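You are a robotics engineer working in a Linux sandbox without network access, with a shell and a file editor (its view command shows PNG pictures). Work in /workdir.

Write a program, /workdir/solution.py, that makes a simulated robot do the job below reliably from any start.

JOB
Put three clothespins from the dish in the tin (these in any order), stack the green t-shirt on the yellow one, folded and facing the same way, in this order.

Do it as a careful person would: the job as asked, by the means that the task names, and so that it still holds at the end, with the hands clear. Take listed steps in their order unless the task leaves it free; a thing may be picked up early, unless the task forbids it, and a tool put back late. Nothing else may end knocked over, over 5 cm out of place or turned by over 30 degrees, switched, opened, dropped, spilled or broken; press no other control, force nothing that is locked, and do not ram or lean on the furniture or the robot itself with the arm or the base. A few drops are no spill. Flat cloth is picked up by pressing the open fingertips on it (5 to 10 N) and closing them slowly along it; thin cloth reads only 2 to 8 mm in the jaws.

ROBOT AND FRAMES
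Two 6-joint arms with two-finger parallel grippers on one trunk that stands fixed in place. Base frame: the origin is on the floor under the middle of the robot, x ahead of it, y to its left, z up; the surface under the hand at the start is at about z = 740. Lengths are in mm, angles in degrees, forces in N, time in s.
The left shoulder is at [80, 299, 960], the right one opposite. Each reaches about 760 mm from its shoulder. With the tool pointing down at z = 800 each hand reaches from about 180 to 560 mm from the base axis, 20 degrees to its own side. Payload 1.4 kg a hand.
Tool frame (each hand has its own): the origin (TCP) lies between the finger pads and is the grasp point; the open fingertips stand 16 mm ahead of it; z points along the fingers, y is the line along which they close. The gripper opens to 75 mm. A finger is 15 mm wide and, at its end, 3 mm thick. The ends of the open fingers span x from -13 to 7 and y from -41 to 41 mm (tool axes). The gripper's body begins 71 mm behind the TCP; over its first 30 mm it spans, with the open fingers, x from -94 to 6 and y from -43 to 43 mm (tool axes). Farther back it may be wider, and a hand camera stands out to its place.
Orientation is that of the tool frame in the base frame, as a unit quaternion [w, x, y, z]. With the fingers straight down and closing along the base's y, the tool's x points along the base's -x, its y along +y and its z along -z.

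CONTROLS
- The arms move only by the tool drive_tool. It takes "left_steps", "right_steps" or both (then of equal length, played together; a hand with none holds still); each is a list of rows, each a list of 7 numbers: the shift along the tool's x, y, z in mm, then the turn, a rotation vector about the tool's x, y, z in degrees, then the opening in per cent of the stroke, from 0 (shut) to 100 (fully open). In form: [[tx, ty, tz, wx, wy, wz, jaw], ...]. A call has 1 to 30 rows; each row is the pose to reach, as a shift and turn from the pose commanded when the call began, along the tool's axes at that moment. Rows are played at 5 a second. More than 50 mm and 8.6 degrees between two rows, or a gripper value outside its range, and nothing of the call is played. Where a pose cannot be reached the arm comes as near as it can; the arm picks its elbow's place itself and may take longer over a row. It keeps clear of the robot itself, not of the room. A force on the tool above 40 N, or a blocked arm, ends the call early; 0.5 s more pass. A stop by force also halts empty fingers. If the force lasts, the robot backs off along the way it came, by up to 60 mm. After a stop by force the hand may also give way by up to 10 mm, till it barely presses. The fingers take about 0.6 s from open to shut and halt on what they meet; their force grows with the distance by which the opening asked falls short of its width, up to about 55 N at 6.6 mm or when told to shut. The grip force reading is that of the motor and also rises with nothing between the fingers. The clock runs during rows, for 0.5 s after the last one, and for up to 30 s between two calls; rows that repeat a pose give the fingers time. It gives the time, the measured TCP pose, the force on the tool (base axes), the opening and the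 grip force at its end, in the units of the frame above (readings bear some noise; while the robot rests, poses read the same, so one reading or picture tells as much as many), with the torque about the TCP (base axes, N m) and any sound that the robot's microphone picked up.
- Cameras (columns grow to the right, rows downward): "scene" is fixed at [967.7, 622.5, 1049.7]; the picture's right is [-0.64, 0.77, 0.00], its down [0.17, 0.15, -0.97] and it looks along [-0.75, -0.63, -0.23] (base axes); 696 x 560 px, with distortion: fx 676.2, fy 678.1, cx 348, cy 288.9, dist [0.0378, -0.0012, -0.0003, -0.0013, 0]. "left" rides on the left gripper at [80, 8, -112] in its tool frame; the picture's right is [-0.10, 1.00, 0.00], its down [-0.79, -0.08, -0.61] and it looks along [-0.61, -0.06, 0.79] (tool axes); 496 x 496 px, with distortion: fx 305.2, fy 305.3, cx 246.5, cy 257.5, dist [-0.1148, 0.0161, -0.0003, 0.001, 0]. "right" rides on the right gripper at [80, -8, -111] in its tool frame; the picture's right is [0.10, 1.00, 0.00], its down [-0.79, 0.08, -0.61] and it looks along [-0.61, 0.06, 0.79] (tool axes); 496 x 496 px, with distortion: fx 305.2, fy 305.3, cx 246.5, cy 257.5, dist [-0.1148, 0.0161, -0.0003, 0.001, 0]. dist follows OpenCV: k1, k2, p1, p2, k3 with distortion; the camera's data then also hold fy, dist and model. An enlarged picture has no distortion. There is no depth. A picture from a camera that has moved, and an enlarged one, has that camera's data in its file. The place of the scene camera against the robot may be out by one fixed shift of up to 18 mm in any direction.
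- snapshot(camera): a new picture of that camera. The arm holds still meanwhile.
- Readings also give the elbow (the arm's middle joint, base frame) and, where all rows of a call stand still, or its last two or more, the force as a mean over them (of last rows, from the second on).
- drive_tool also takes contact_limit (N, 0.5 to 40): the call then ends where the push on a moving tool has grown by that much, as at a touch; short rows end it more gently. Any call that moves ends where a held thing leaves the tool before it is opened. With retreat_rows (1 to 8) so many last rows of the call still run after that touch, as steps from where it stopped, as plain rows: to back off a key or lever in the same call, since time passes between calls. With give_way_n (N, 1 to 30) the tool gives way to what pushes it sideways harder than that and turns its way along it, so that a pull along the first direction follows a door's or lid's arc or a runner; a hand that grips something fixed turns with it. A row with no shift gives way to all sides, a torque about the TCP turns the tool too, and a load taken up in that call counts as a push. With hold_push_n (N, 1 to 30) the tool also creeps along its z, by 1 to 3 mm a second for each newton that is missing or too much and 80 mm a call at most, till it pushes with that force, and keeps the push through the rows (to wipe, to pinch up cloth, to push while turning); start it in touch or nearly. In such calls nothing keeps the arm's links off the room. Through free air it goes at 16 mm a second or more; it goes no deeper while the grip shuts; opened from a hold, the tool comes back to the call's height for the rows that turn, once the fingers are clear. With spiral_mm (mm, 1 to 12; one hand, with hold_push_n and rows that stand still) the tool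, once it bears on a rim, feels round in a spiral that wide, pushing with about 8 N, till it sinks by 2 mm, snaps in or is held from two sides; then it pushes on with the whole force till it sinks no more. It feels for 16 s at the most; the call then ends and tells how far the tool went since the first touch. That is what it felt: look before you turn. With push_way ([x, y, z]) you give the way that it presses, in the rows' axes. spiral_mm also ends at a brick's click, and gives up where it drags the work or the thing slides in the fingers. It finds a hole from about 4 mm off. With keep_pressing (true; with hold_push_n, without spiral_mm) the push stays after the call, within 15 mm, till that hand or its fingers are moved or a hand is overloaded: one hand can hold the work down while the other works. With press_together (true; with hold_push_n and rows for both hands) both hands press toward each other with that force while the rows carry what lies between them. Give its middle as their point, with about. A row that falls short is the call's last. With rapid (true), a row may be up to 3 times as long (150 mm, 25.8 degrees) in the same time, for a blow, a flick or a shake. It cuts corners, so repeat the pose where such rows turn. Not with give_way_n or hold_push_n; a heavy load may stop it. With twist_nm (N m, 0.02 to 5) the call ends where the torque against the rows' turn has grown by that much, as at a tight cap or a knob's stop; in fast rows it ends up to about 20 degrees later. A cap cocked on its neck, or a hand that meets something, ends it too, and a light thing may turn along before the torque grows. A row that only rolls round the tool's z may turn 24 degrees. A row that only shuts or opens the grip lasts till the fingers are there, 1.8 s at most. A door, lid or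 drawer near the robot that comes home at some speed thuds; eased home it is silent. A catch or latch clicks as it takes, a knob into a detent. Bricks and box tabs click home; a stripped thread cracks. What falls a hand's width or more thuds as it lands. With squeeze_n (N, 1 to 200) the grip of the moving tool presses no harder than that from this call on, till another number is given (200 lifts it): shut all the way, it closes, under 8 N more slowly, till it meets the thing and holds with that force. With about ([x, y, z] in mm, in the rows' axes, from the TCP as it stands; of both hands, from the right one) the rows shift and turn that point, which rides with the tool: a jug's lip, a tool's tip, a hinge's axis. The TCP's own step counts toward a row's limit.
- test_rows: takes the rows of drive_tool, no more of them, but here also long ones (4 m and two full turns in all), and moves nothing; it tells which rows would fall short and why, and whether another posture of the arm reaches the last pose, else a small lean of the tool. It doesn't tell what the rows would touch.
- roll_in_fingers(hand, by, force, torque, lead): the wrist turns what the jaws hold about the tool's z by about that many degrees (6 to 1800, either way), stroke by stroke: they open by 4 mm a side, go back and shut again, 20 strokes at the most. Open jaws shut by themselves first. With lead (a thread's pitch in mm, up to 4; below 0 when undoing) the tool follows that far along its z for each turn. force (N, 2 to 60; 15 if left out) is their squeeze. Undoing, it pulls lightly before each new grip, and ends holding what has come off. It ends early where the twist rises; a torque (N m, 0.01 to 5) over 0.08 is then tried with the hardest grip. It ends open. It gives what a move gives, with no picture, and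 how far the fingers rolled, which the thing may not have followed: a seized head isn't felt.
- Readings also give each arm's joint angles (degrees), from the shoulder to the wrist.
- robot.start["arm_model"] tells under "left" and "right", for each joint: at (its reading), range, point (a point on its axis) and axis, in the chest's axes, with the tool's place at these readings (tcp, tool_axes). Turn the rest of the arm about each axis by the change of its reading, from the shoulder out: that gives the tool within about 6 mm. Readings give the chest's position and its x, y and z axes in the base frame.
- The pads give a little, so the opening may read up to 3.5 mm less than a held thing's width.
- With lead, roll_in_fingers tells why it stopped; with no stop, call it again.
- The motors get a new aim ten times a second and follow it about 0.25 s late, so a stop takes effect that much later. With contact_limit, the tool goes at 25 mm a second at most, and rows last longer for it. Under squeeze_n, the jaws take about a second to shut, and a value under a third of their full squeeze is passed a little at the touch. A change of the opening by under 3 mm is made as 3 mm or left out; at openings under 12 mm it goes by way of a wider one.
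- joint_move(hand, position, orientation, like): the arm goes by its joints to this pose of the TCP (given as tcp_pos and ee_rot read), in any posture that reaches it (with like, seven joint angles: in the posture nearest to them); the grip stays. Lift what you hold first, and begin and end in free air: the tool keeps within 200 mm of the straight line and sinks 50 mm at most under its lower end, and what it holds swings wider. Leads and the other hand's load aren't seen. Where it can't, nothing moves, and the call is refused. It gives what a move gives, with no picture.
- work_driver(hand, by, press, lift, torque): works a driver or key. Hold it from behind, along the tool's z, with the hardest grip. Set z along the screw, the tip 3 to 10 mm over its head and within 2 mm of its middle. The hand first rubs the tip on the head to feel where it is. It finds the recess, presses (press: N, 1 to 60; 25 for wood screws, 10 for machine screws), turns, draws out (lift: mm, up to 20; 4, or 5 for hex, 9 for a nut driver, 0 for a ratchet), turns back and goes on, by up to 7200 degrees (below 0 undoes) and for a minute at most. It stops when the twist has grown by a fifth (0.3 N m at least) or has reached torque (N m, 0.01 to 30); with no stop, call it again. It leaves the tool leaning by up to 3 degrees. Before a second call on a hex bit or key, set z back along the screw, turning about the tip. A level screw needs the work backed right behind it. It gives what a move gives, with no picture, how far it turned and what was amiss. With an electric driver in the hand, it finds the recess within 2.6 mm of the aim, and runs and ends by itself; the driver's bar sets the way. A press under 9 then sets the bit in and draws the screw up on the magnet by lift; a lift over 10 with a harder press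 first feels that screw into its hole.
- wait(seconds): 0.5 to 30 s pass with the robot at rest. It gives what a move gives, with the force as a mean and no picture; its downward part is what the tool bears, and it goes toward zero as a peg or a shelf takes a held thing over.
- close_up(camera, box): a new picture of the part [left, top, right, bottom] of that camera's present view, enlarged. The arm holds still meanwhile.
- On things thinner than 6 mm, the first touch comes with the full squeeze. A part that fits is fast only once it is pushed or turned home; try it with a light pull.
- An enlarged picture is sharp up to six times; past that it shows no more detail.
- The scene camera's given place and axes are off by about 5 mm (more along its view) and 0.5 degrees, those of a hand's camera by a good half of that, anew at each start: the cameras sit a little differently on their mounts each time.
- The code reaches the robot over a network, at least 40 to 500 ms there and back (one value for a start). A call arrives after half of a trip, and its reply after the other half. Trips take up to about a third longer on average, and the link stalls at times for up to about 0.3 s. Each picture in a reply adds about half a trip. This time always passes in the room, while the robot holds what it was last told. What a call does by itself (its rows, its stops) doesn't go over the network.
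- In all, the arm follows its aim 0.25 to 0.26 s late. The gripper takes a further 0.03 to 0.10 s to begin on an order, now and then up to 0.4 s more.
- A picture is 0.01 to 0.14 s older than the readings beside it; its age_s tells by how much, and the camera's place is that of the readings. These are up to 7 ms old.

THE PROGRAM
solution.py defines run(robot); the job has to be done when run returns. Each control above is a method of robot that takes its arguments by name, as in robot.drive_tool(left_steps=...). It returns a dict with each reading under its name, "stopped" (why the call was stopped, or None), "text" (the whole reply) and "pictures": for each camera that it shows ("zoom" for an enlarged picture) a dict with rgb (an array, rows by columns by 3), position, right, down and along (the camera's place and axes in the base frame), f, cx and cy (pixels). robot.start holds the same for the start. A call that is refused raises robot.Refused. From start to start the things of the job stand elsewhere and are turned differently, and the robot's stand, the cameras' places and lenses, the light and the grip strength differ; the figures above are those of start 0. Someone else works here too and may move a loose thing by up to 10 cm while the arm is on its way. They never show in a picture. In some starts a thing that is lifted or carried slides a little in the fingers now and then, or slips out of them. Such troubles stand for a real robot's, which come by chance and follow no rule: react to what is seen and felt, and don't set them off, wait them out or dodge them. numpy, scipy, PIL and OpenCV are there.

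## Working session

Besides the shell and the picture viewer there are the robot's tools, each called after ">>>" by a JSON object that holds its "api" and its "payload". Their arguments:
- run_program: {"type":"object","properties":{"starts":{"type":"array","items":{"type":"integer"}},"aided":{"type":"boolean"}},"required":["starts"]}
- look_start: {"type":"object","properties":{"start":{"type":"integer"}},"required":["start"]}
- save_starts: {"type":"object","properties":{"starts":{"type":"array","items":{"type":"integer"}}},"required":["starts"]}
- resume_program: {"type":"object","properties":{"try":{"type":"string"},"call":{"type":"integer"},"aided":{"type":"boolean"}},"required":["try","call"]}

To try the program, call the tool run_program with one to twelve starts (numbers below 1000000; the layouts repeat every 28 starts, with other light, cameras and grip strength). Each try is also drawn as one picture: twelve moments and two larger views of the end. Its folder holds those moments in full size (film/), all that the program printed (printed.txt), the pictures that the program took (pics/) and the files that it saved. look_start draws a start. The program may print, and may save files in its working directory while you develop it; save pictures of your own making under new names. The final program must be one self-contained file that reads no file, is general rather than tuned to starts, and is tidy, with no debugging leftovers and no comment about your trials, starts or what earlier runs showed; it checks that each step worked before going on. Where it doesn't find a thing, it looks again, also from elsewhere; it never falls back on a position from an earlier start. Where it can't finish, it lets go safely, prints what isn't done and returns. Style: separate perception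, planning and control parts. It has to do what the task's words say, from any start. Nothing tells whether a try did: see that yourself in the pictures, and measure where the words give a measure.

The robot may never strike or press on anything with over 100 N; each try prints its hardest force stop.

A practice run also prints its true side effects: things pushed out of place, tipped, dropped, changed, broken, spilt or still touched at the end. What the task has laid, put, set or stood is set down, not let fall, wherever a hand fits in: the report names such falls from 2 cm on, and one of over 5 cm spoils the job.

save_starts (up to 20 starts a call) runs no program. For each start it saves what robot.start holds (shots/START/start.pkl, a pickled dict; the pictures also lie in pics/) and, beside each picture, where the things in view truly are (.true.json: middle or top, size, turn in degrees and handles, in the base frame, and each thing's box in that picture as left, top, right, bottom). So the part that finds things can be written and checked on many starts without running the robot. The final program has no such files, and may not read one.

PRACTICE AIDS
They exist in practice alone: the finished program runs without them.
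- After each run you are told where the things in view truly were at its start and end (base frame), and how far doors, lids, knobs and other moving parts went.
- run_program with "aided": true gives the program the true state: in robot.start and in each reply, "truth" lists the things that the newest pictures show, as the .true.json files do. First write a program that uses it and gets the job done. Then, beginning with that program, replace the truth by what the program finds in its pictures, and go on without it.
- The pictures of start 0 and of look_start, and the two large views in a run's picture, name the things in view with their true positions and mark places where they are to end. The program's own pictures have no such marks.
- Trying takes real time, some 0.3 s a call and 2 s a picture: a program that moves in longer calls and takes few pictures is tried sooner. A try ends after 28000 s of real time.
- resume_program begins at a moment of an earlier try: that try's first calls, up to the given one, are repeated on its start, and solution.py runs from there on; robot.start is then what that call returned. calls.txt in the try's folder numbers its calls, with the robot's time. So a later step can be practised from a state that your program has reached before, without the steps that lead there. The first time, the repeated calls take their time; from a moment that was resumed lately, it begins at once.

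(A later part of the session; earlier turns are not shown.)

View /workdir/v/a.jpg

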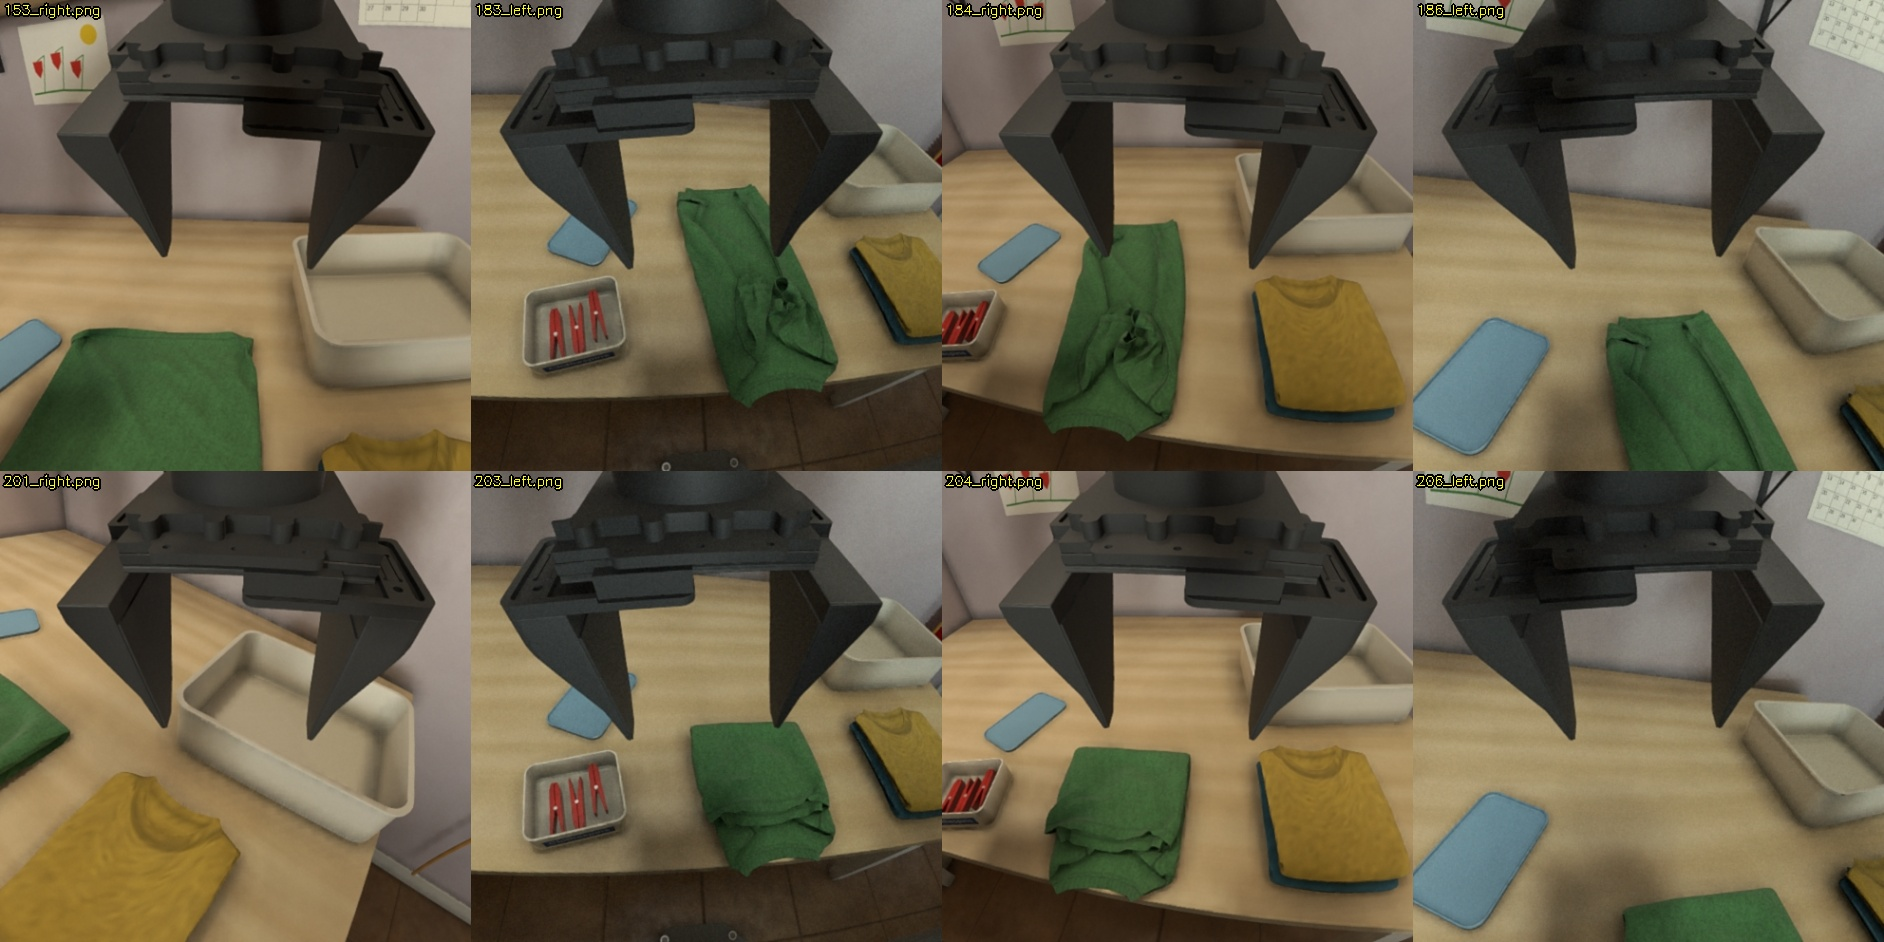

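```bash
cd /workdir; ls; wc -l src/* exp/* tools/*; cat src/00_head* src/10_geom* src/20_view*
```

```text
exp
pics
runs
shots
solution.py
src
start0
tools
v
    28 src/00_head.py
   156 src/10_geom.py
   285 src/20_view.py
   192 src/30_ground.py
   114 src/35_things.py
   150 src/40_plan.py
    75 src/50_control.py
   261 src/55_skills.py
   281 src/60_job.py
   107 src/lib0.py
   118 exp/dev.py
    57 exp/dev_old.py
    26 exp/e1.py
    71 exp/e10.py
    26 exp/e2.py
    43 exp/e3.py
    93 exp/e4.py
    25 exp/e5.py
    25 exp/e6.py
    34 exp/e7.py
    11 exp/e8.py
    13 exp/e9.py
   221 exp/job.py
    68 tools/ba.py
    42 tools/ba2.py
    16 tools/cal1.py
    28 tools/cal2.py
    22 tools/camerr.py
    21 tools/col.py
    75 tools/dry.py
     6 tools/ed.py
     3 tools/ev.sh
    20 tools/fake.py
    19 tools/kin.py
    14 tools/lay.py
    34 tools/load.py
    18 tools/looks.py
     2 tools/mk.sh
    16 tools/mont.py
    19 tools/scenes.py
    10 tools/show.py
    10 tools/t1.py
    10 tools/t2.py
  2865 total
"""Puts three clothespins in the tin, then spreads, folds and stacks the green t-shirt.

Parts: geometry, perception, planning, control, and the job's steps.
Lengths are in mm and angles in degrees, in the robot's base frame.
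"""
from collections import namedtuple

import cv2
import numpy as np
from scipy.ndimage import map_coordinates
from scipy.optimize import least_squares
from scipy.spatial.transform import Rotation

HANDS = ("left", "right")
OTHER = {"left": "right", "right": "left"}
SIDE = {"left": 1.0, "right": -1.0}
TABLE_Z = 740.0
TIP_AHEAD = 16.0        # fingertips ahead of the TCP
STROKE = 75.0           # widest opening of a gripper
UP = np.array([0.0, 0.0, 1.0])

Step = namedtuple("Step", "point axes opening")


class Failure(Exception):
    """A step that could not be done."""


# ----------------------------------------------------------------------------
# Geometry
# ----------------------------------------------------------------------------

JOINT_LIMITS = np.array([[-145, 170], [-85, 115], [5, 172], [-86, 86], [5, 175], [-115, 115]])
UPPER_ARM, FOREARM, FOREARM_BEND = 264.0, 252.2, 13.76
WRIST, HAND_LENGTH, HAND_OFFSET = 74.0, 166.3, 44.0
LONGEST_REACH = 506.0   # shoulder to wrist
CAMERA = np.array([80.0, 0.0, -112.0])
TRUNK_FRONT, TRUNK_TOP = 197.0, 886.0   # a hand camera keeps ahead of the one or above the other


def turn(axis, angle):
    c, s = np.cos(np.radians(angle)), np.sin(np.radians(angle))
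    if axis == "y":
        return np.array([[c, 0, s], [0, 1, 0], [-s, 0, c]])
    return np.array([[c, -s, 0], [s, c, 0], [0, 0, 1]])


def twist(vector):
    return cv2.Rodrigues(np.radians(np.asarray(vector, float)))[0]


def twist_between(axes, other):
    """The rotation vector, in the first axes, that turns them into the other."""
    return Rotation.from_matrix(axes.T @ other).as_rotvec(degrees=True)


def unit(v):
    v = np.asarray(v, float)
    return v / max(np.linalg.norm(v), 1e-9)


def heading(angle):
    return np.array([np.cos(np.radians(angle)), np.sin(np.radians(angle))])


def angle_of(v):
    return float(np.degrees(np.arctan2(v[1], v[0])))


def normal_of(v):
    """The vector turned a quarter turn to the left."""
    return np.array([-v[1], v[0]])


def wrap(angle, period=360.0):
    return (angle + period / 2) % period - period / 2


def at_height(xy, z):
    return np.array([xy[0], xy[1], z], float)


class Box(namedtuple("Box", "middle yaw size top")):
    """A thing that stands on the table; its first side lies along yaw."""

    def axes(self):
        return np.array([heading(self.yaw), heading(self.yaw + 90)])

    def place(self, along, across):
        return self.middle + np.array([along, across]) @ self.axes()

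    def local(self, points):
        return (np.asarray(points)[..., :2] - self.middle) @ self.axes().T

    def corners(self):
        return self.middle + np.array([[1, 1], [-1, 1], [-1, -1], [1, -1]]) * self.size / 2 @ self.axes()

    def distance(self, points):
        return np.linalg.norm(np.maximum(np.abs(self.local(points)) - np.array(self.size) / 2, 0), axis=-1)


def arm_base(hand):
    return np.array([60.0, 300.0 * SIDE[hand]])


def bearing(hand, point):
    return angle_of(np.asarray(point)[:2] - arm_base(hand))


def tool_axes(toward, lean=0.0, yaw=None):
    """Fingers down, leaning toward one direction; the camera looks toward yaw."""
    roll = 0.0 if yaw is None else toward - yaw
    return turn("z", toward) @ turn("y", -lean) @ np.diag([-1.0, 1.0, -1.0]) @ turn("z", roll)


def joint_angles(hand, point, axes):
    """The six joint angles of a tool pose, or None beyond the arm's reach."""
    wrist = point - HAND_LENGTH * axes[:, 2] - HAND_OFFSET * axes[:, 0]
    offset = wrist[:2] - arm_base(hand)
    swing = angle_of(offset)
    local = turn("z", -swing) @ axes
    yaw = np.degrees(np.arcsin(np.clip(local[1, 2], -1, 1)))
    pitch = np.degrees(np.arctan2(-local[2, 2], local[0, 2]))
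    out, up = np.array([np.linalg.norm(offset) - 20, wrist[2] - 960]) - WRIST * heading(-pitch)
    span = np.hypot(out, up)
    if not 60 < span < LONGEST_REACH:
        return None
    bend = np.arccos((span ** 2 - UPPER_ARM ** 2 - FOREARM ** 2) / (2 * UPPER_ARM * FOREARM))
    shoulder = np.degrees(np.arctan2(out, up) - np.arctan2(
        FOREARM * np.sin(bend), UPPER_ARM + FOREARM * np.cos(bend)))
    elbow = np.degrees(bend) + FOREARM_BEND
    rest = (turn("y", pitch) @ turn("z", yaw)).T @ local
    roll = np.degrees(np.arctan2(rest[2, 1], rest[1, 1]))
    side = SIDE[hand]
    return np.array([-side * swing, shoulder, elbow, pitch - shoulder - elbow + 90,
                     90 + side * yaw, -side * roll])


def arm_points(hand, step):
    """Points along an arm that reaches a step, from its shoulder to its hand camera."""
    swing, shoulder, elbow = joint_angles(hand, step.point, step.axes)[:3]
    out = np.append(heading(-SIDE[hand] * swing), 0.0)
    joints = [at_height(arm_base(hand), 960) + 20 * out]
    for length, angle in ((UPPER_ARM, shoulder), (FOREARM, shoulder + elbow - FOREARM_BEND)):
        joints.append(joints[-1] + length * heading(angle) @ [UP, out])
    joints += [step.point + step.axes @ part for part in ((-HAND_OFFSET, 0, -HAND_LENGTH), (-HAND_OFFSET, 0, -100), CAMERA)]
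    return np.concatenate([np.linspace(a, b, 5) for a, b in zip(joints, joints[1:])])


def reachable(hand, point, axes, margin=0.0):
    camera = point + axes @ CAMERA
    if camera[0] < TRUNK_FRONT + margin and camera[2] < TRUNK_TOP + margin:
        return False
    q = joint_angles(hand, point, axes)
    return q is not None and bool(np.all((q > JOINT_LIMITS[:, 0] + margin)
                                         & (q < JOINT_LIMITS[:, 1] - margin)))


def within_reach(hand, point, axes):
    """The tool axes, leaned and rolled just enough for the arm to reach the point."""
    toward = turn("z", bearing(hand, point))
    for lean in sorted(range(-60, 126, 2), key=lambda lean: max(lean, -4 * lean)):
        leaned = toward @ turn("y", -lean) @ toward.T @ axes
        q = joint_angles(hand, point, leaned)
        if q is not None:
            excess = q[-1] - np.clip(q[-1], *(JOINT_LIMITS[-1] + [1, -1]))
            leaned = leaned @ turn("z", SIDE[hand] * excess)
            if reachable(hand, point, leaned):
                return leaned
    raise Failure(f"the {hand} arm does not reach {np.round(point)}")


def tilt_and_roll(hand, start, goal):
    """The tilt about x and y, then the roll, from one step to another, the way round that the wrist can go."""
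    local = start.axes.T @ goal.axes
    tilt = unit(np.cross(UP, local[:, 2])) * np.degrees(np.arccos(np.clip(local[2, 2], -1, 1)))
    roll = angle_of((twist(tilt).T @ local)[:, 0])
    joints = [joint_angles(hand, step.point, step.axes) for step in (start, goal)]
    if all(q is not None for q in joints):
        by_wrist = SIDE[hand] * (joints[0][-1] - joints[1][-1])
        roll = by_wrist + wrap(roll - by_wrist)
    return tilt + roll * UP


# ----------------------------------------------------------------------------
# Perception: pictures, colours and the cameras' true aim
# ----------------------------------------------------------------------------

def gripper_parts(opening):
    """Corner points of the two fingers and of the gripper's body, in the tool's axes."""
    parts = [np.array([[x, y, z] for x in (-94, 6) for y in (-52, 52) for z in (-66, -110)], float)]
    for side in (-1, 1):
        inner = side * opening / 2
        parts.append(np.array([[x, inner + side * y, z] for z, xs, thickness in
                               ((TIP_AHEAD, (-13, 7), 3), (-71, (-60, 8), 21))
                               for x in xs for y in (0, thickness)]))
    return parts


class View:
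    """One picture of a hand camera, with the tool pose at which it was taken."""

    def __init__(self, hand, picture, point, axes, joints, opening):
        self.hand, self.rgb = hand, picture["rgb"]
        self.point, self.axes, self.joints = point, axes, joints
        self.read_position = np.array(picture["position"], float)
        self.read_frame = np.column_stack([picture["right"], picture["down"], picture["along"]])
        self.position, self.frame = self.read_position, self.read_frame
        self.focal = np.array([picture["f"], picture.get("fy", picture["f"])])
        self.centre = np.array([picture["cx"], picture["cy"]])
        self.distortion = np.array(picture.get("dist", np.zeros(5)), float)
        self.clear = self._clear_of_gripper(opening)
        self.table_colour = self._colours = None

    def _clear_of_gripper(self, opening):
        clear = np.ones(self.rgb.shape[:2], np.uint8)
        for part in gripper_parts(opening):
            corners = self.pixels(part @ self.axes.T + self.point).round().astype(np.int32)
            cv2.fillConvexPoly(clear, cv2.convexHull(corners), 0)
        clear = cv2.erode(clear, disc(8))
        clear[:2] = clear[-2:] = 0
        clear[:, :2] = clear[:, -2:] = 0
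        return clear > 0

    def aim(self, error, slack=None):
        """Corrects the camera's pose for the wrist's pitch, yaw and roll error and its mount."""
        before_roll = self.axes @ turn("z", SIDE[self.hand] * self.joints[-1])
        shift = twist(before_roll @ (error[:3] if slack is None else error[:3] + slack))
        self.frame = shift @ self.read_frame
        self.position = self.point + shift @ (self.read_position - self.point + self.axes @ error[3:6])
        return self

    def rays(self, pixels):
        matrix = np.array([[self.focal[0], 0, self.centre[0]], [0, self.focal[1], self.centre[1]], [0, 0, 1]])
        flat = cv2.undistortPoints(np.float64(pixels).reshape(-1, 1, 2), matrix, self.distortion)
        return np.column_stack([flat.reshape(-1, 2), np.ones(len(flat))])

    def hit(self, rays, z):
        """Where rays (camera axes) meet a level plane."""
        way = rays @ self.frame.T
        return self.position[:2] + way[:, :2] * ((z - self.position[2]) / np.minimum(way[:, 2], -0.02))[:, None]

    def pixels(self, points):
        local = (points - self.position) @ self.frame
        flat = local[..., :2] / np.maximum(local[..., 2:], 1.0)
        radius = np.minimum((flat ** 2).sum(-1, keepdims=True), 3.0)
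        return flat * (1 + self.distortion[0] * radius + self.distortion[1] * radius ** 2) * self.focal + self.centre

    def find_table_colour(self):
        smooth = self.rgb.astype(np.float32) + 4
        red, blue = np.log(smooth[..., 0] / smooth[..., 1]), np.log(smooth[..., 2] / smooth[..., 1])
        wood = self.clear & (red > -0.02) & (red < 0.36) & (blue < -0.12) & (blue > -0.58)
        if wood.sum() < 500:
            return np.array([190.0, 168.0, 125.0])
        wood &= smooth[..., 1] > 0.8 * np.percentile(smooth[wood, 1], 85)
        return np.median(smooth[wood], axis=0)

    def colours(self):
        """Redness, blueness and brightness of each pixel, measured against the table top."""
        if self._colours is None:
            if self.table_colour is None:
                self.table_colour = self.find_table_colour()
            shade = (cv2.GaussianBlur(self.rgb.astype(np.float32), (0, 0), 0.8) + 4) / self.table_colour
            self._colours = np.log(shade[..., 0] / shade[..., 1]), np.log(shade[..., 2] / shade[..., 1]), shade[..., 1]
        return self._colours

    def mask(self, colour):
        red, blue, light = self.colours()
        found = {
            "green": lambda: (red < -0.24) & (blue < 0.12),
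            "red": lambda: red > 0.5,
            "blue": lambda: (red < -0.2) & (blue > 0.22) & (light > 0.33),
            "yellow": lambda: (blue < -0.3) & (red > -0.1) & (red < 0.12 - 0.12 * blue) & (light > 0.4),
            "grey": lambda: (red > -0.19) & (red < 0.03) & (blue > 0.085) & (light > 0.4),
            "wood": lambda: (np.abs(red) < 0.12) & (blue > -0.25) & (blue < 0.13) & (light > 0.45),
        }[colour]()
        return found & self.clear


def blobs(mask, least_area=20):
    """The connected parts of a mask, largest first."""
    count, labels, stats, _ = cv2.connectedComponentsWithStats(mask.astype(np.uint8))
    order = sorted(range(1, count), key=lambda k: -stats[k, cv2.CC_STAT_AREA])
    return [labels == k for k in order if stats[k, cv2.CC_STAT_AREA] >= least_area]


def disc(radius):
    size = 2 * int(round(radius)) + 1
    return cv2.getStructuringElement(cv2.MORPH_ELLIPSE, (size, size))


def grown(mask, radius):
    return cv2.dilate(mask.astype(np.uint8), disc(radius)) > 0


def shrunk(mask, radius):
    return cv2.erode(mask.astype(np.uint8), disc(radius)) > 0


def outline_of(mask):
    contours, _ = cv2.findContours(mask.astype(np.uint8), cv2.RETR_EXTERNAL, cv2.CHAIN_APPROX_NONE)
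    return max(contours, key=cv2.contourArea)[:, 0]


def filled(mask):
    result = np.zeros(mask.shape, np.uint8)
    contours, _ = cv2.findContours(mask.astype(np.uint8), cv2.RETR_EXTERNAL, cv2.CHAIN_APPROX_NONE)
    cv2.drawContours(result, contours, -1, 1, -1)
    return result > 0


COMPASS = np.array([heading(a) for a in range(0, 360, 15)])
LANDMARKS = {"blue": (TABLE_Z + 2, TABLE_Z + 8), "yellow": (TABLE_Z + 28, TABLE_Z + 38)}
TABLE_DEPTH = 830.0
EDGE_BANDS = {"near": (120.0, 400.0), "far": (680.0, 1500.0)}


class Sighting:
    """The outline of the dish (blue) or of the pile's top shirt (yellow) in one view."""

    def __init__(self, view, colour, mask):
        self.view, self.colour = view, colour
        hidden = grown(~view.clear | view.mask("green"), 4)
        hull = cv2.convexHull(outline_of(mask))[:, 0]
        self.rays = view.rays(hull)
        free = ~hidden[hull[:, 1], hull[:, 0]]
        valid = free[(view.hit(self.rays, LANDMARKS[colour][1]) @ COMPASS.T).argmax(0)]
        self.valid = valid[:12] & valid[12:]

    def extents(self):
        """How far the thing reaches in each compass direction."""
        return np.min([(self.view.hit(self.rays, z) @ COMPASS.T).max(0) for z in LANDMARKS[self.colour]], axis=0)

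    def middles(self):
        extents = self.extents()
        return (extents[:12] - extents[12:]) / 2

    def widths(self):
        extents = self.extents()
        return extents[:12] + extents[12:]


def sight(view, colour):
    """The dish or the yellow shirt in a view, told by colour and size."""
    mask = view.mask(colour)
    if colour == "blue":
        mask = (mask | (view.mask("red") & grown(mask, 6))) & ~grown(shrunk(view.mask("yellow"), 2), 25)
        mask = shrunk(grown(mask, 2), 2)
    for blob in blobs(grown(shrunk(mask, 1), 1), 300)[:3]:
        flat = view.hit(view.rays(outline_of(blob)), LANDMARKS[colour][1])
        area, middle = cv2.contourArea(flat.astype(np.float32)), flat.mean(0)
        least, most = (7000, 30000) if colour == "blue" else (14000, 70000)
        if least < area < most and 250 < middle[0] < 800:
            return Sighting(view, colour, blob)
    return None


def table_edges(view):
    """Rays to the table's near and far edge, as far as the view shows them."""
    wood = view.mask("wood")
    rim = np.zeros(wood.shape, np.uint8)
    for blob in blobs(grown(shrunk(wood, 2), 2), 1500):
        cv2.polylines(rim, [outline_of(blob)], True, 1)
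    rim[grown(~view.clear, 3)] = 0
    rows, columns = np.nonzero(rim)
    if len(rows) < 50:
        return {}
    rays = view.rays(np.column_stack([columns, rows]))
    flat = view.hit(rays, TABLE_Z)
    rng, edges = np.random.default_rng(0), {}
    for name, (least, most) in EDGE_BANDS.items():
        band = np.flatnonzero((flat[:, 0] > least) & (flat[:, 0] < most))
        if len(band) < 80:
            continue
        first, second = rng.choice(band, (2, 300))
        run = flat[first] - flat[second]
        lengthwise = (np.abs(run[:, 1]) > 120) & (np.abs(run[:, 0]) < 0.3 * np.abs(run[:, 1]))
        if not lengthwise.any():
            continue
        planes = np.cross(rays[first], rays[second])[lengthwise]
        planes /= np.linalg.norm(planes, axis=1, keepdims=True)
        offsets = planes @ rays.T * view.focal[0]
        beyond = np.minimum((offsets > 4).mean(1), (offsets < -4).mean(1))
        support = (np.abs(offsets[:, band]) < 1.0) & (beyond < 0.04)[:, None]
        best = band[support[support.sum(1).argmax()]]
        if len(best) >= 80:
            best = best[np.argsort(flat[best, 1])]
            edges[name] = np.array([rays[part].mean(0) for part in np.array_split(best, 6)])
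    return edges


class Calibration:
    """What is wrong with the hand cameras' read poses, found from the table's edges, dish and pile."""

    ERROR_SPREAD = np.array([4.0, 4.0, 4.0, 2.5, 2.5, 2.5])
    SLACK = 0.3

    def __init__(self, views):
        self.error = {hand: np.zeros(6) for hand in HANDS}
        self.table = None       # near edge, far edge and turn
        self.sightings = [s for view in views for s in (sight(view, "blue"), sight(view, "yellow")) if s is not None]
        self.table_colour = {hand: np.median([v.table_colour for v in views if v.hand == hand], axis=0) for hand in HANDS}
        self._drop_partly_hidden()
        edges = [table_edges(view) for view in views]

        def misfit(x, scale):
            self.error = {"left": x[:6] * self.ERROR_SPREAD, "right": x[6:12] * self.ERROR_SPREAD}
            near = 260 + 100 * x[12]
            self.table = np.array([near, near + TABLE_DEPTH + 5 * x[13], 6 * x[14]])
            parts = []
            for k, view in enumerate(views):
                view.aim(self.error[view.hand], x[15 + 3 * k:18 + 3 * k] * self.SLACK)
                parts.append(self._edge_misfit(view, edges[k]))
            for colour in LANDMARKS:
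                group = [s for s in self.sightings if s.colour == colour]
                if len(group) > 1:
                    middles, valid = np.array([s.middles() for s in group]), np.array([s.valid for s in group])
                    mean = (middles * valid).sum(0) / np.maximum(valid.sum(0), 1)
                    parts.append((middles - mean)[valid] / 2.0)
            return np.concatenate([soft(np.concatenate(parts), scale), x])

        x = np.zeros(15 + 3 * len(views))
        for scale in (20.0, 4.0, 1.5):
            x = least_squares(misfit, x, args=(scale,), max_nfev=8).x
        self.residual = float(np.median(np.abs(misfit(x, 1.5)[:-len(x)])))

    def _drop_partly_hidden(self):
        for colour in LANDMARKS:
            group = [s for s in self.sightings if s.colour == colour]
            if len(group) > 2:
                widths = np.ma.array([s.widths() for s in group], mask=[~s.valid for s in group])
                usual = np.ma.median(widths, axis=0).filled(1.0)
                for s in group:
                    s.valid &= np.abs(s.widths() / usual - 1) < 0.15

    def _edge_misfit(self, view, edges):
        """How far, in half pixels, the seen edges lie from the table's."""
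        parts = [np.zeros(0)]
        for name, rays in edges.items():
            anchor = np.array([self.table[0 if name == "near" else 1], 0.0, TABLE_Z])
            plane = unit(np.cross(anchor - view.position, np.append(heading(90 + self.table[2]), 0.0)))
            parts.append(rays @ view.frame.T @ plane * view.focal[0] * 2)
        return np.concatenate(parts)

    def apply(self, view):
        """Aims a new view and tells it the table's colour."""
        view.table_colour = self.table_colour[view.hand]
        return view.aim(self.error[view.hand])

    def refine(self, view):
        """Aims a view of the table, with a last correction from the table's edges."""
        error, edges = self.error[view.hand], table_edges(self.apply(view))

        def misfit(x):
            view.aim(error, x * self.SLACK)
            return np.concatenate([soft(self._edge_misfit(view, edges), 3.0), x])

        misfit(least_squares(misfit, np.zeros(3), max_nfev=8).x)
        return view

    def near_edge(self, y):
        return self.table[0] - y * np.tan(np.radians(self.table[2]))


def soft(residuals, scale):
    """Residuals whose squares grow only slowly past scale, so that outliers count little."""
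    return np.sign(residuals) * scale * np.sqrt(np.log1p((residuals / scale) ** 2))
```

```bash
cd /workdir; cat src/30_ground* src/35_things*
```

```text
# ----------------------------------------------------------------------------
# Perception: the shirt as seen from above
# ----------------------------------------------------------------------------

CELL = 2.0
GRID_ORIGIN = np.array([120.0, -660.0])
GRID = np.moveaxis(np.mgrid[0:410, 0:660], 0, -1) * CELL + GRID_ORIGIN


def grid_points(cells):
    """Places on the table of cells given as (column, row)."""
    return np.asarray(cells)[..., ::-1] * CELL + GRID_ORIGIN


def grid_cells(points):
    return ((np.asarray(points) - GRID_ORIGIN) / CELL)[..., ::-1]


def grid_values(field, points):
    cells = np.round(grid_cells(points)).astype(int)
    return field[np.clip(cells[..., 1], 0, field.shape[0] - 1), np.clip(cells[..., 0], 0, field.shape[1] - 1)]


def from_above(view, image, z):
    """A picture or mask laid on the grid, as if all that it shows lay at one height."""
    points = np.dstack([GRID, np.full(GRID.shape[:2], z)])
    pixels = view.pixels(points).astype(np.float32)
    pixels[(points - view.position) @ view.frame[:, 2] < 30] = -9
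    return cv2.remap(image.astype(np.float32), pixels[..., 0], pixels[..., 1], cv2.INTER_LINEAR)


def shirt_masks(view):
    """The green shirt with its print, and the print alone, in a picture."""
    green = view.mask("green")
    cloth = sum(blobs(grown(shrunk(green, 1), 1), 60), np.zeros(green.shape, int)) > 0
    beside, emblem = grown(cloth, 3), np.zeros(green.shape, bool)
    for blob in blobs(view.mask("red"), 12):
        rim = grown(blob, 2) & ~blob & view.clear
        if beside[rim].mean() > 0.35:
            emblem |= blob
    return filled(shrunk(grown(cloth | emblem, 2), 2)), emblem


def find_shirt(views, z):
    """The silhouette of the shirt on a level plane, or None; for each place the nearest cameras count the most."""
    cloth, emblem, seen = (np.zeros(GRID.shape[:2]) for _ in range(3))
    for view in views:
        clear, green, red = np.moveaxis(from_above(view, np.dstack([view.clear, *shirt_masks(view)]), z), -1, 0)
        weight = (clear > 0.99) * np.exp(-np.linalg.norm(GRID - view.position[:2], axis=-1) / 70)
        cloth += weight * green
        emblem += weight * red
        seen += weight
    parts = blobs(grown(shrunk(cloth > 0.6 * seen, 2), 2), 1500)
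    if not parts:
        return None
    mask = filled(shrunk(grown(parts[0], 2), 2))
    return Silhouette(mask, mask & (emblem > 0.5 * seen), seen == 0)


class Silhouette:
    """The shirt on the grid, with its red print and the cells that no view showed."""

    def __init__(self, mask, emblem, unseen):
        self.mask, self.emblem, self.unseen = mask, emblem, unseen
        self.area = mask.sum() * CELL ** 2
        self.middle = GRID[mask].mean(0)
        self.outline = grid_points(outline_of(mask))
        inner, outer = (cv2.distanceTransform(np.uint8(part), cv2.DIST_L2, 5) for part in (mask, ~mask))
        self.depth = cv2.GaussianBlur((inner - outer) * CELL, (0, 0), 1.5).astype(float)

    def tip(self, direction):
        """The outline's farthest point in a direction."""
        return self.outline[(self.outline @ direction).argmax()]

    def inside(self, tip, distance):
        """The place that lies deepest in the cloth at some distance from a tip."""
        ring = tip + distance * np.array([heading(a) for a in range(0, 360, 5)])
        return ring[grid_values(self.depth, ring).argmax()]

    def edge(self, start, way):
        """Where a line from a place on the shirt leaves it."""
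        line = start + way * np.arange(300)[:, None]
        on_cloth = line[grid_values(self.mask, line)]
        if not len(on_cloth):
            raise Failure("the t-shirt does not lie as it should")
        return on_cloth[-1]

    def nearest(self, point):
        return self.outline[np.linalg.norm(self.outline - point, axis=1).argmin()]

    def shows_print(self):
        return self.emblem.sum() * CELL ** 2 > 500

    def box(self, yaw):
        """The box round the shirt, with small peaks left out."""
        axes = np.array([heading(yaw), heading(yaw + 90)])
        least, most = np.percentile(self.outline @ axes.T, (2, 98), axis=0)
        return Box((least + most) / 2 @ axes, yaw, most - least, None)


SHIRT_LENGTH = 425.0
HALF_SHIRT = np.array([(16, 0), (0, 55), (38, 152), (65, 222), (165, 192), (165, 152), (SHIRT_LENGTH, 146)], float)


def shirt_outline(spacing):
    """Evenly spaced points round the flat shirt, along and across from its collar."""
    corners = np.concatenate([HALF_SHIRT, HALF_SHIRT[::-1] * [1, -1]])
    lengths = np.append(0, np.cumsum(np.linalg.norm(np.diff(corners, axis=0), axis=1)))
    return np.column_stack([np.interp(np.arange(0, lengths[-1], spacing), lengths, part) for part in corners.T])


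class Flat(namedtuple("Flat", "collar yaw")):
    """The place of a shirt that lies flat; yaw points from its collar to its hem."""

    OUTLINE = shirt_outline(15.0)

    def axes(self):
        return np.array([heading(self.yaw), heading(self.yaw + 90)])

    def place(self, along, across):
        return self.collar + np.array([along, across]) @ self.axes()

    def outline(self):
        return self.collar + self.OUTLINE @ self.axes()

    def corner(self, shirt, part, side):
        """The tip of a sleeve or a corner of the hem, on the left (1) or the right (-1) side."""
        place, way = {"sleeve": ((80, 215), (-0.4, 1.0)), "hem": ((SHIRT_LENGTH, 146), (1.0, 0.8))}[part]
        near = shirt.outline[np.linalg.norm(shirt.outline - self.place(place[0], side * place[1]), axis=1) < 110]
        if not len(near):
            raise Failure("the t-shirt does not lie as it should")
        return near[(near @ (np.multiply(way, (1, side)) @ self.axes())).argmax()]


def fit_flat(shirt, start=0.0):
    """The flat shirt whose outline, from a start below the collar on, fits a silhouette best, and its mean misfit."""
    part = Flat.OUTLINE[:, 0] >= start

    def misfit(x):
        cells = grid_cells(Flat(x[:2], x[2]).outline()[part]).T[::-1]
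        return map_coordinates(shirt.depth, cells, order=1, mode="nearest")

    fits = []
    for yaw in range(0, 360, 20):
        hem = shirt.tip(heading(yaw)) @ heading(yaw) - 10
        body = shirt.outline[shirt.outline @ heading(yaw) > hem - 120] @ heading(yaw + 90)
        collar = heading(yaw) * (hem - SHIRT_LENGTH) + heading(yaw + 90) * (body.min() + body.max()) / 2
        x = least_squares(lambda x: soft(misfit(x), 8.0), [*collar, yaw], x_scale=[3, 3, 1], max_nfev=25).x
        fits.append((Flat(x[:2], wrap(x[2])), float(np.abs(misfit(x)).mean())))
    return min(fits, key=lambda fit: fit[1])


# ----------------------------------------------------------------------------
# Perception: the shirt as it hangs
# ----------------------------------------------------------------------------

def sample(view, image, points):
    """The values that a picture or mask has where the view shows some points; 0 outside of it."""
    pixels = np.round(view.pixels(points)).astype(int)
    inside = np.all((pixels >= 0) & (pixels < image.shape[::-1]), axis=-1)
    inside &= (points - view.position) @ view.frame[:, 2] > 30
    pixels = pixels * inside[..., None]
    return image[pixels[..., 1], pixels[..., 0]] * inside


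def lowest_height(view, holder):
    """How far down the shirt hangs from a hand, by one view from the side; None if it is not in view."""
    across = np.append(normal_of(unit(holder[:2] - view.position[:2])), 0.0)
    drop, side = np.mgrid[0:640:3, -150:150:3]
    points = holder + side[..., None] * across - drop[..., None] * UP
    parts = blobs(sample(view, shirt_masks(view)[0], points), 60)
    return points[parts[0], 2].min() if parts else None


def lowest_corner(views, holder, height, depth=24.0):
    """The place some way above the lowest point of the hanging shirt, carved out by several views, or None."""
    offsets = np.moveaxis(np.mgrid[-140:140:4, -140:140:4, -64:100:4], 0, -1)
    points = at_height(holder, height) + offsets
    solid, seen = np.ones(points.shape[:3], bool), np.zeros(points.shape[:3], int)
    for view in views:
        clear = sample(view, view.clear, points)
        solid &= sample(view, grown(shirt_masks(view)[0], 3), points) | ~clear
        seen += clear
    cloud = points[solid & (seen == len(views))]
    if len(cloud) < 60:
        return None
    cloud = cloud[np.argsort(cloud[:, 2], kind="stable")]
    tip = cloud[5:25][np.linalg.norm(cloud[5:25, None] - cloud[:40], axis=-1).sum(1).argmin()]
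    near = cloud[(np.linalg.norm(cloud[:, :2] - tip[:2], axis=1) < 28) & (cloud[:, 2] < tip[2] + depth)]
    return at_height(near.mean(0), tip[2] + depth - 6)


# ----------------------------------------------------------------------------
# Perception: tin, dish, pins, pile and basket
# ----------------------------------------------------------------------------

TIN = Box(None, None, (127.0, 107.0), TABLE_Z + 45)
DISH = Box(None, None, (168.0, 108.0), TABLE_Z + 8)
PIN = Box(None, None, (78.0, 18.0), TABLE_Z + 20)
PILE = Box(None, None, (203.0, 178.0), TABLE_Z + 42)    # from the fold to the shoulders
BASKET = Box(None, None, (324.0, 254.0), TABLE_Z + 100)
WORKTOP = ((220, -620), (680, 620))
BEHIND = ((560, -640), (920, 640))


def edge_field(view, z, image, where):
    """Strength and doubled direction of an image's edges, as complex numbers on the grid."""
    layers = cv2.GaussianBlur(from_above(view, np.dstack([where, image]), z), (0, 0), 0.6)
    slope = np.gradient(layers[..., 1:], axis=0) + 1j * np.gradient(layers[..., 1:], axis=1)
    strength = np.sqrt((np.abs(slope) ** 2).sum(-1)) + 1e-6
    return (slope ** 2).sum(-1) / strength / (strength + 0.08) * shrunk(layers[..., 0] > 0.99, 1)


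def fit_outline(field, shape, region):
    """The box whose sides run along the most edges, and the mean strength of these."""
    length, width = shape.size
    along, across = (np.linspace(-0.4 * size, 0.4 * size, int(size / 2)) for size in shape.size)
    sides = np.array([(s * length / 2, t, 1) for s in (-1, 1) for t in across]
                     + [(t, s * width / 2, -1) for s in (-1, 1) for t in along])
    reach = int(np.hypot(length, width) / 2 / CELL) + 1
    allowed = np.all((GRID >= region[0]) & (GRID <= region[1]), axis=-1)
    window = tuple(slice(max(cells.min() - reach, 0), cells.max() + reach) for cells in np.nonzero(allowed))
    field = cv2.GaussianBlur(np.dstack([field.real, field.imag])[window].astype(np.float32), (0, 0), 1.0)

    def best_place(yaw):
        kernel = np.zeros((2 * reach + 1,) * 2, np.float32)
        cells = np.round(sides[:, :2] @ [heading(yaw), heading(yaw + 90)] / CELL).astype(int) + reach
        np.add.at(kernel, tuple(cells.T), sides[:, 2] / len(sides))
        facing = cv2.transform(field, heading(2 * yaw)[None])
        scores = cv2.filter2D(facing, -1, kernel, borderType=cv2.BORDER_CONSTANT) * allowed[window]
        return float(scores.max()), yaw, int(scores.argmax())

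    _, yaw, _ = max(best_place(yaw) for yaw in range(0, 180, 4))
    fit, yaw, cell = max(best_place(yaw + more) for more in np.arange(-3, 3.1, 0.75))
    return shape._replace(middle=GRID[window].reshape(-1, 2)[cell], yaw=wrap(yaw, 180)), fit


def find_container(views, shape, region, least_fit):
    """An open, plain-coloured container, by the edges that the views show at the height of its rim."""
    field = 0
    for view in views:
        coloured = sum(view.mask(colour) for colour in ("green", "red", "yellow", "blue"))
        plain = view.clear & ~grown(shrunk(coloured, 1), 3)
        field = field + edge_field(view, shape.top - 1, np.log(view.rgb + 8.0), plain)
    box, fit = fit_outline(field, shape, region)
    return box if fit > least_fit else None


def find_slab(views, colour, shape, region, least_fit):
    """A flat, oblong thing, by the outline of its colour."""
    z = TABLE_Z + 0.78 * (shape.top - TABLE_Z)
    field = sum(edge_field(view, z, cv2.blur(np.float32(view.mask(colour)), (3, 3)), view.clear) for view in views)
    box, fit = fit_outline(field, shape, region)
    return box if fit > least_fit else None


def around(point, distance):
    return np.asarray(point)[:2] - distance, np.asarray(point)[:2] + distance


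def find_pins(view):
    """The clothespins that a view shows whole and apart from one another."""
    pins, hidden, cloth = [], grown(~view.clear, 2), grown(view.mask("green"), 3)
    for blob in blobs(shrunk(grown(view.mask("red"), 1), 1), 40):
        flat = view.hit(view.rays(outline_of(blob)), PIN.top - 7).astype(np.float32)
        middle, size, _ = cv2.minAreaRect(flat)
        if (66 < max(size) < 100 and 12 < min(size) < 46 and 200 < middle[0] < 760
                and not (blob & hidden).any() and cloth[grown(blob, 2) & ~blob].mean() < 0.4):
            moments = cv2.moments(flat)
            yaw = angle_of([moments["mu20"] - moments["mu02"], 2 * moments["mu11"]]) / 2
            pins.append(PIN._replace(middle=np.array(middle), yaw=yaw))
    return pins


def pins_inside(view, tin):
    """How many pins' worth of red a view from above shows in the tin."""
    red = from_above(view, view.mask("red"), PIN.top - 4)
    return float(red[tin.distance(GRID) == 0].sum()) * CELL ** 2 / np.prod(PIN.size)


class Scene:
    """Where the things stand on the table."""

    def __init__(self, views):
        self.calibration = Calibration(views)
        self.tin = find_container(views, TIN, WORKTOP, 1.0)
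        self.basket = find_container(views, BASKET, BEHIND, 0.3)
        self.dish = find_slab(views, "blue", DISH, WORKTOP, 0.4)
        self.pile = find_slab(views, "yellow", PILE, WORKTOP, 0.3)

    def missing(self):
        return [name for name in ("tin", "dish", "pile") if getattr(self, name) is None]

    def obstacles(self):
        """What a hand keeps off; the pile with room for its collars and for the shirt below."""
        pile = self.pile._replace(middle=self.pile.place(10, 0), size=np.add(self.pile.size, (26, 16)))
        return [box for box in (self.tin, self.dish, pile, self.basket) if box is not None]

    def lane(self):
        """The right and the left bound of the free table between pile and tin."""
        return self.pile.corners()[:, 1].max() + 10, self.tin.corners()[:, 1].min() - 5

    def lane_middle(self):
        return float(np.mean(self.lane()))
```

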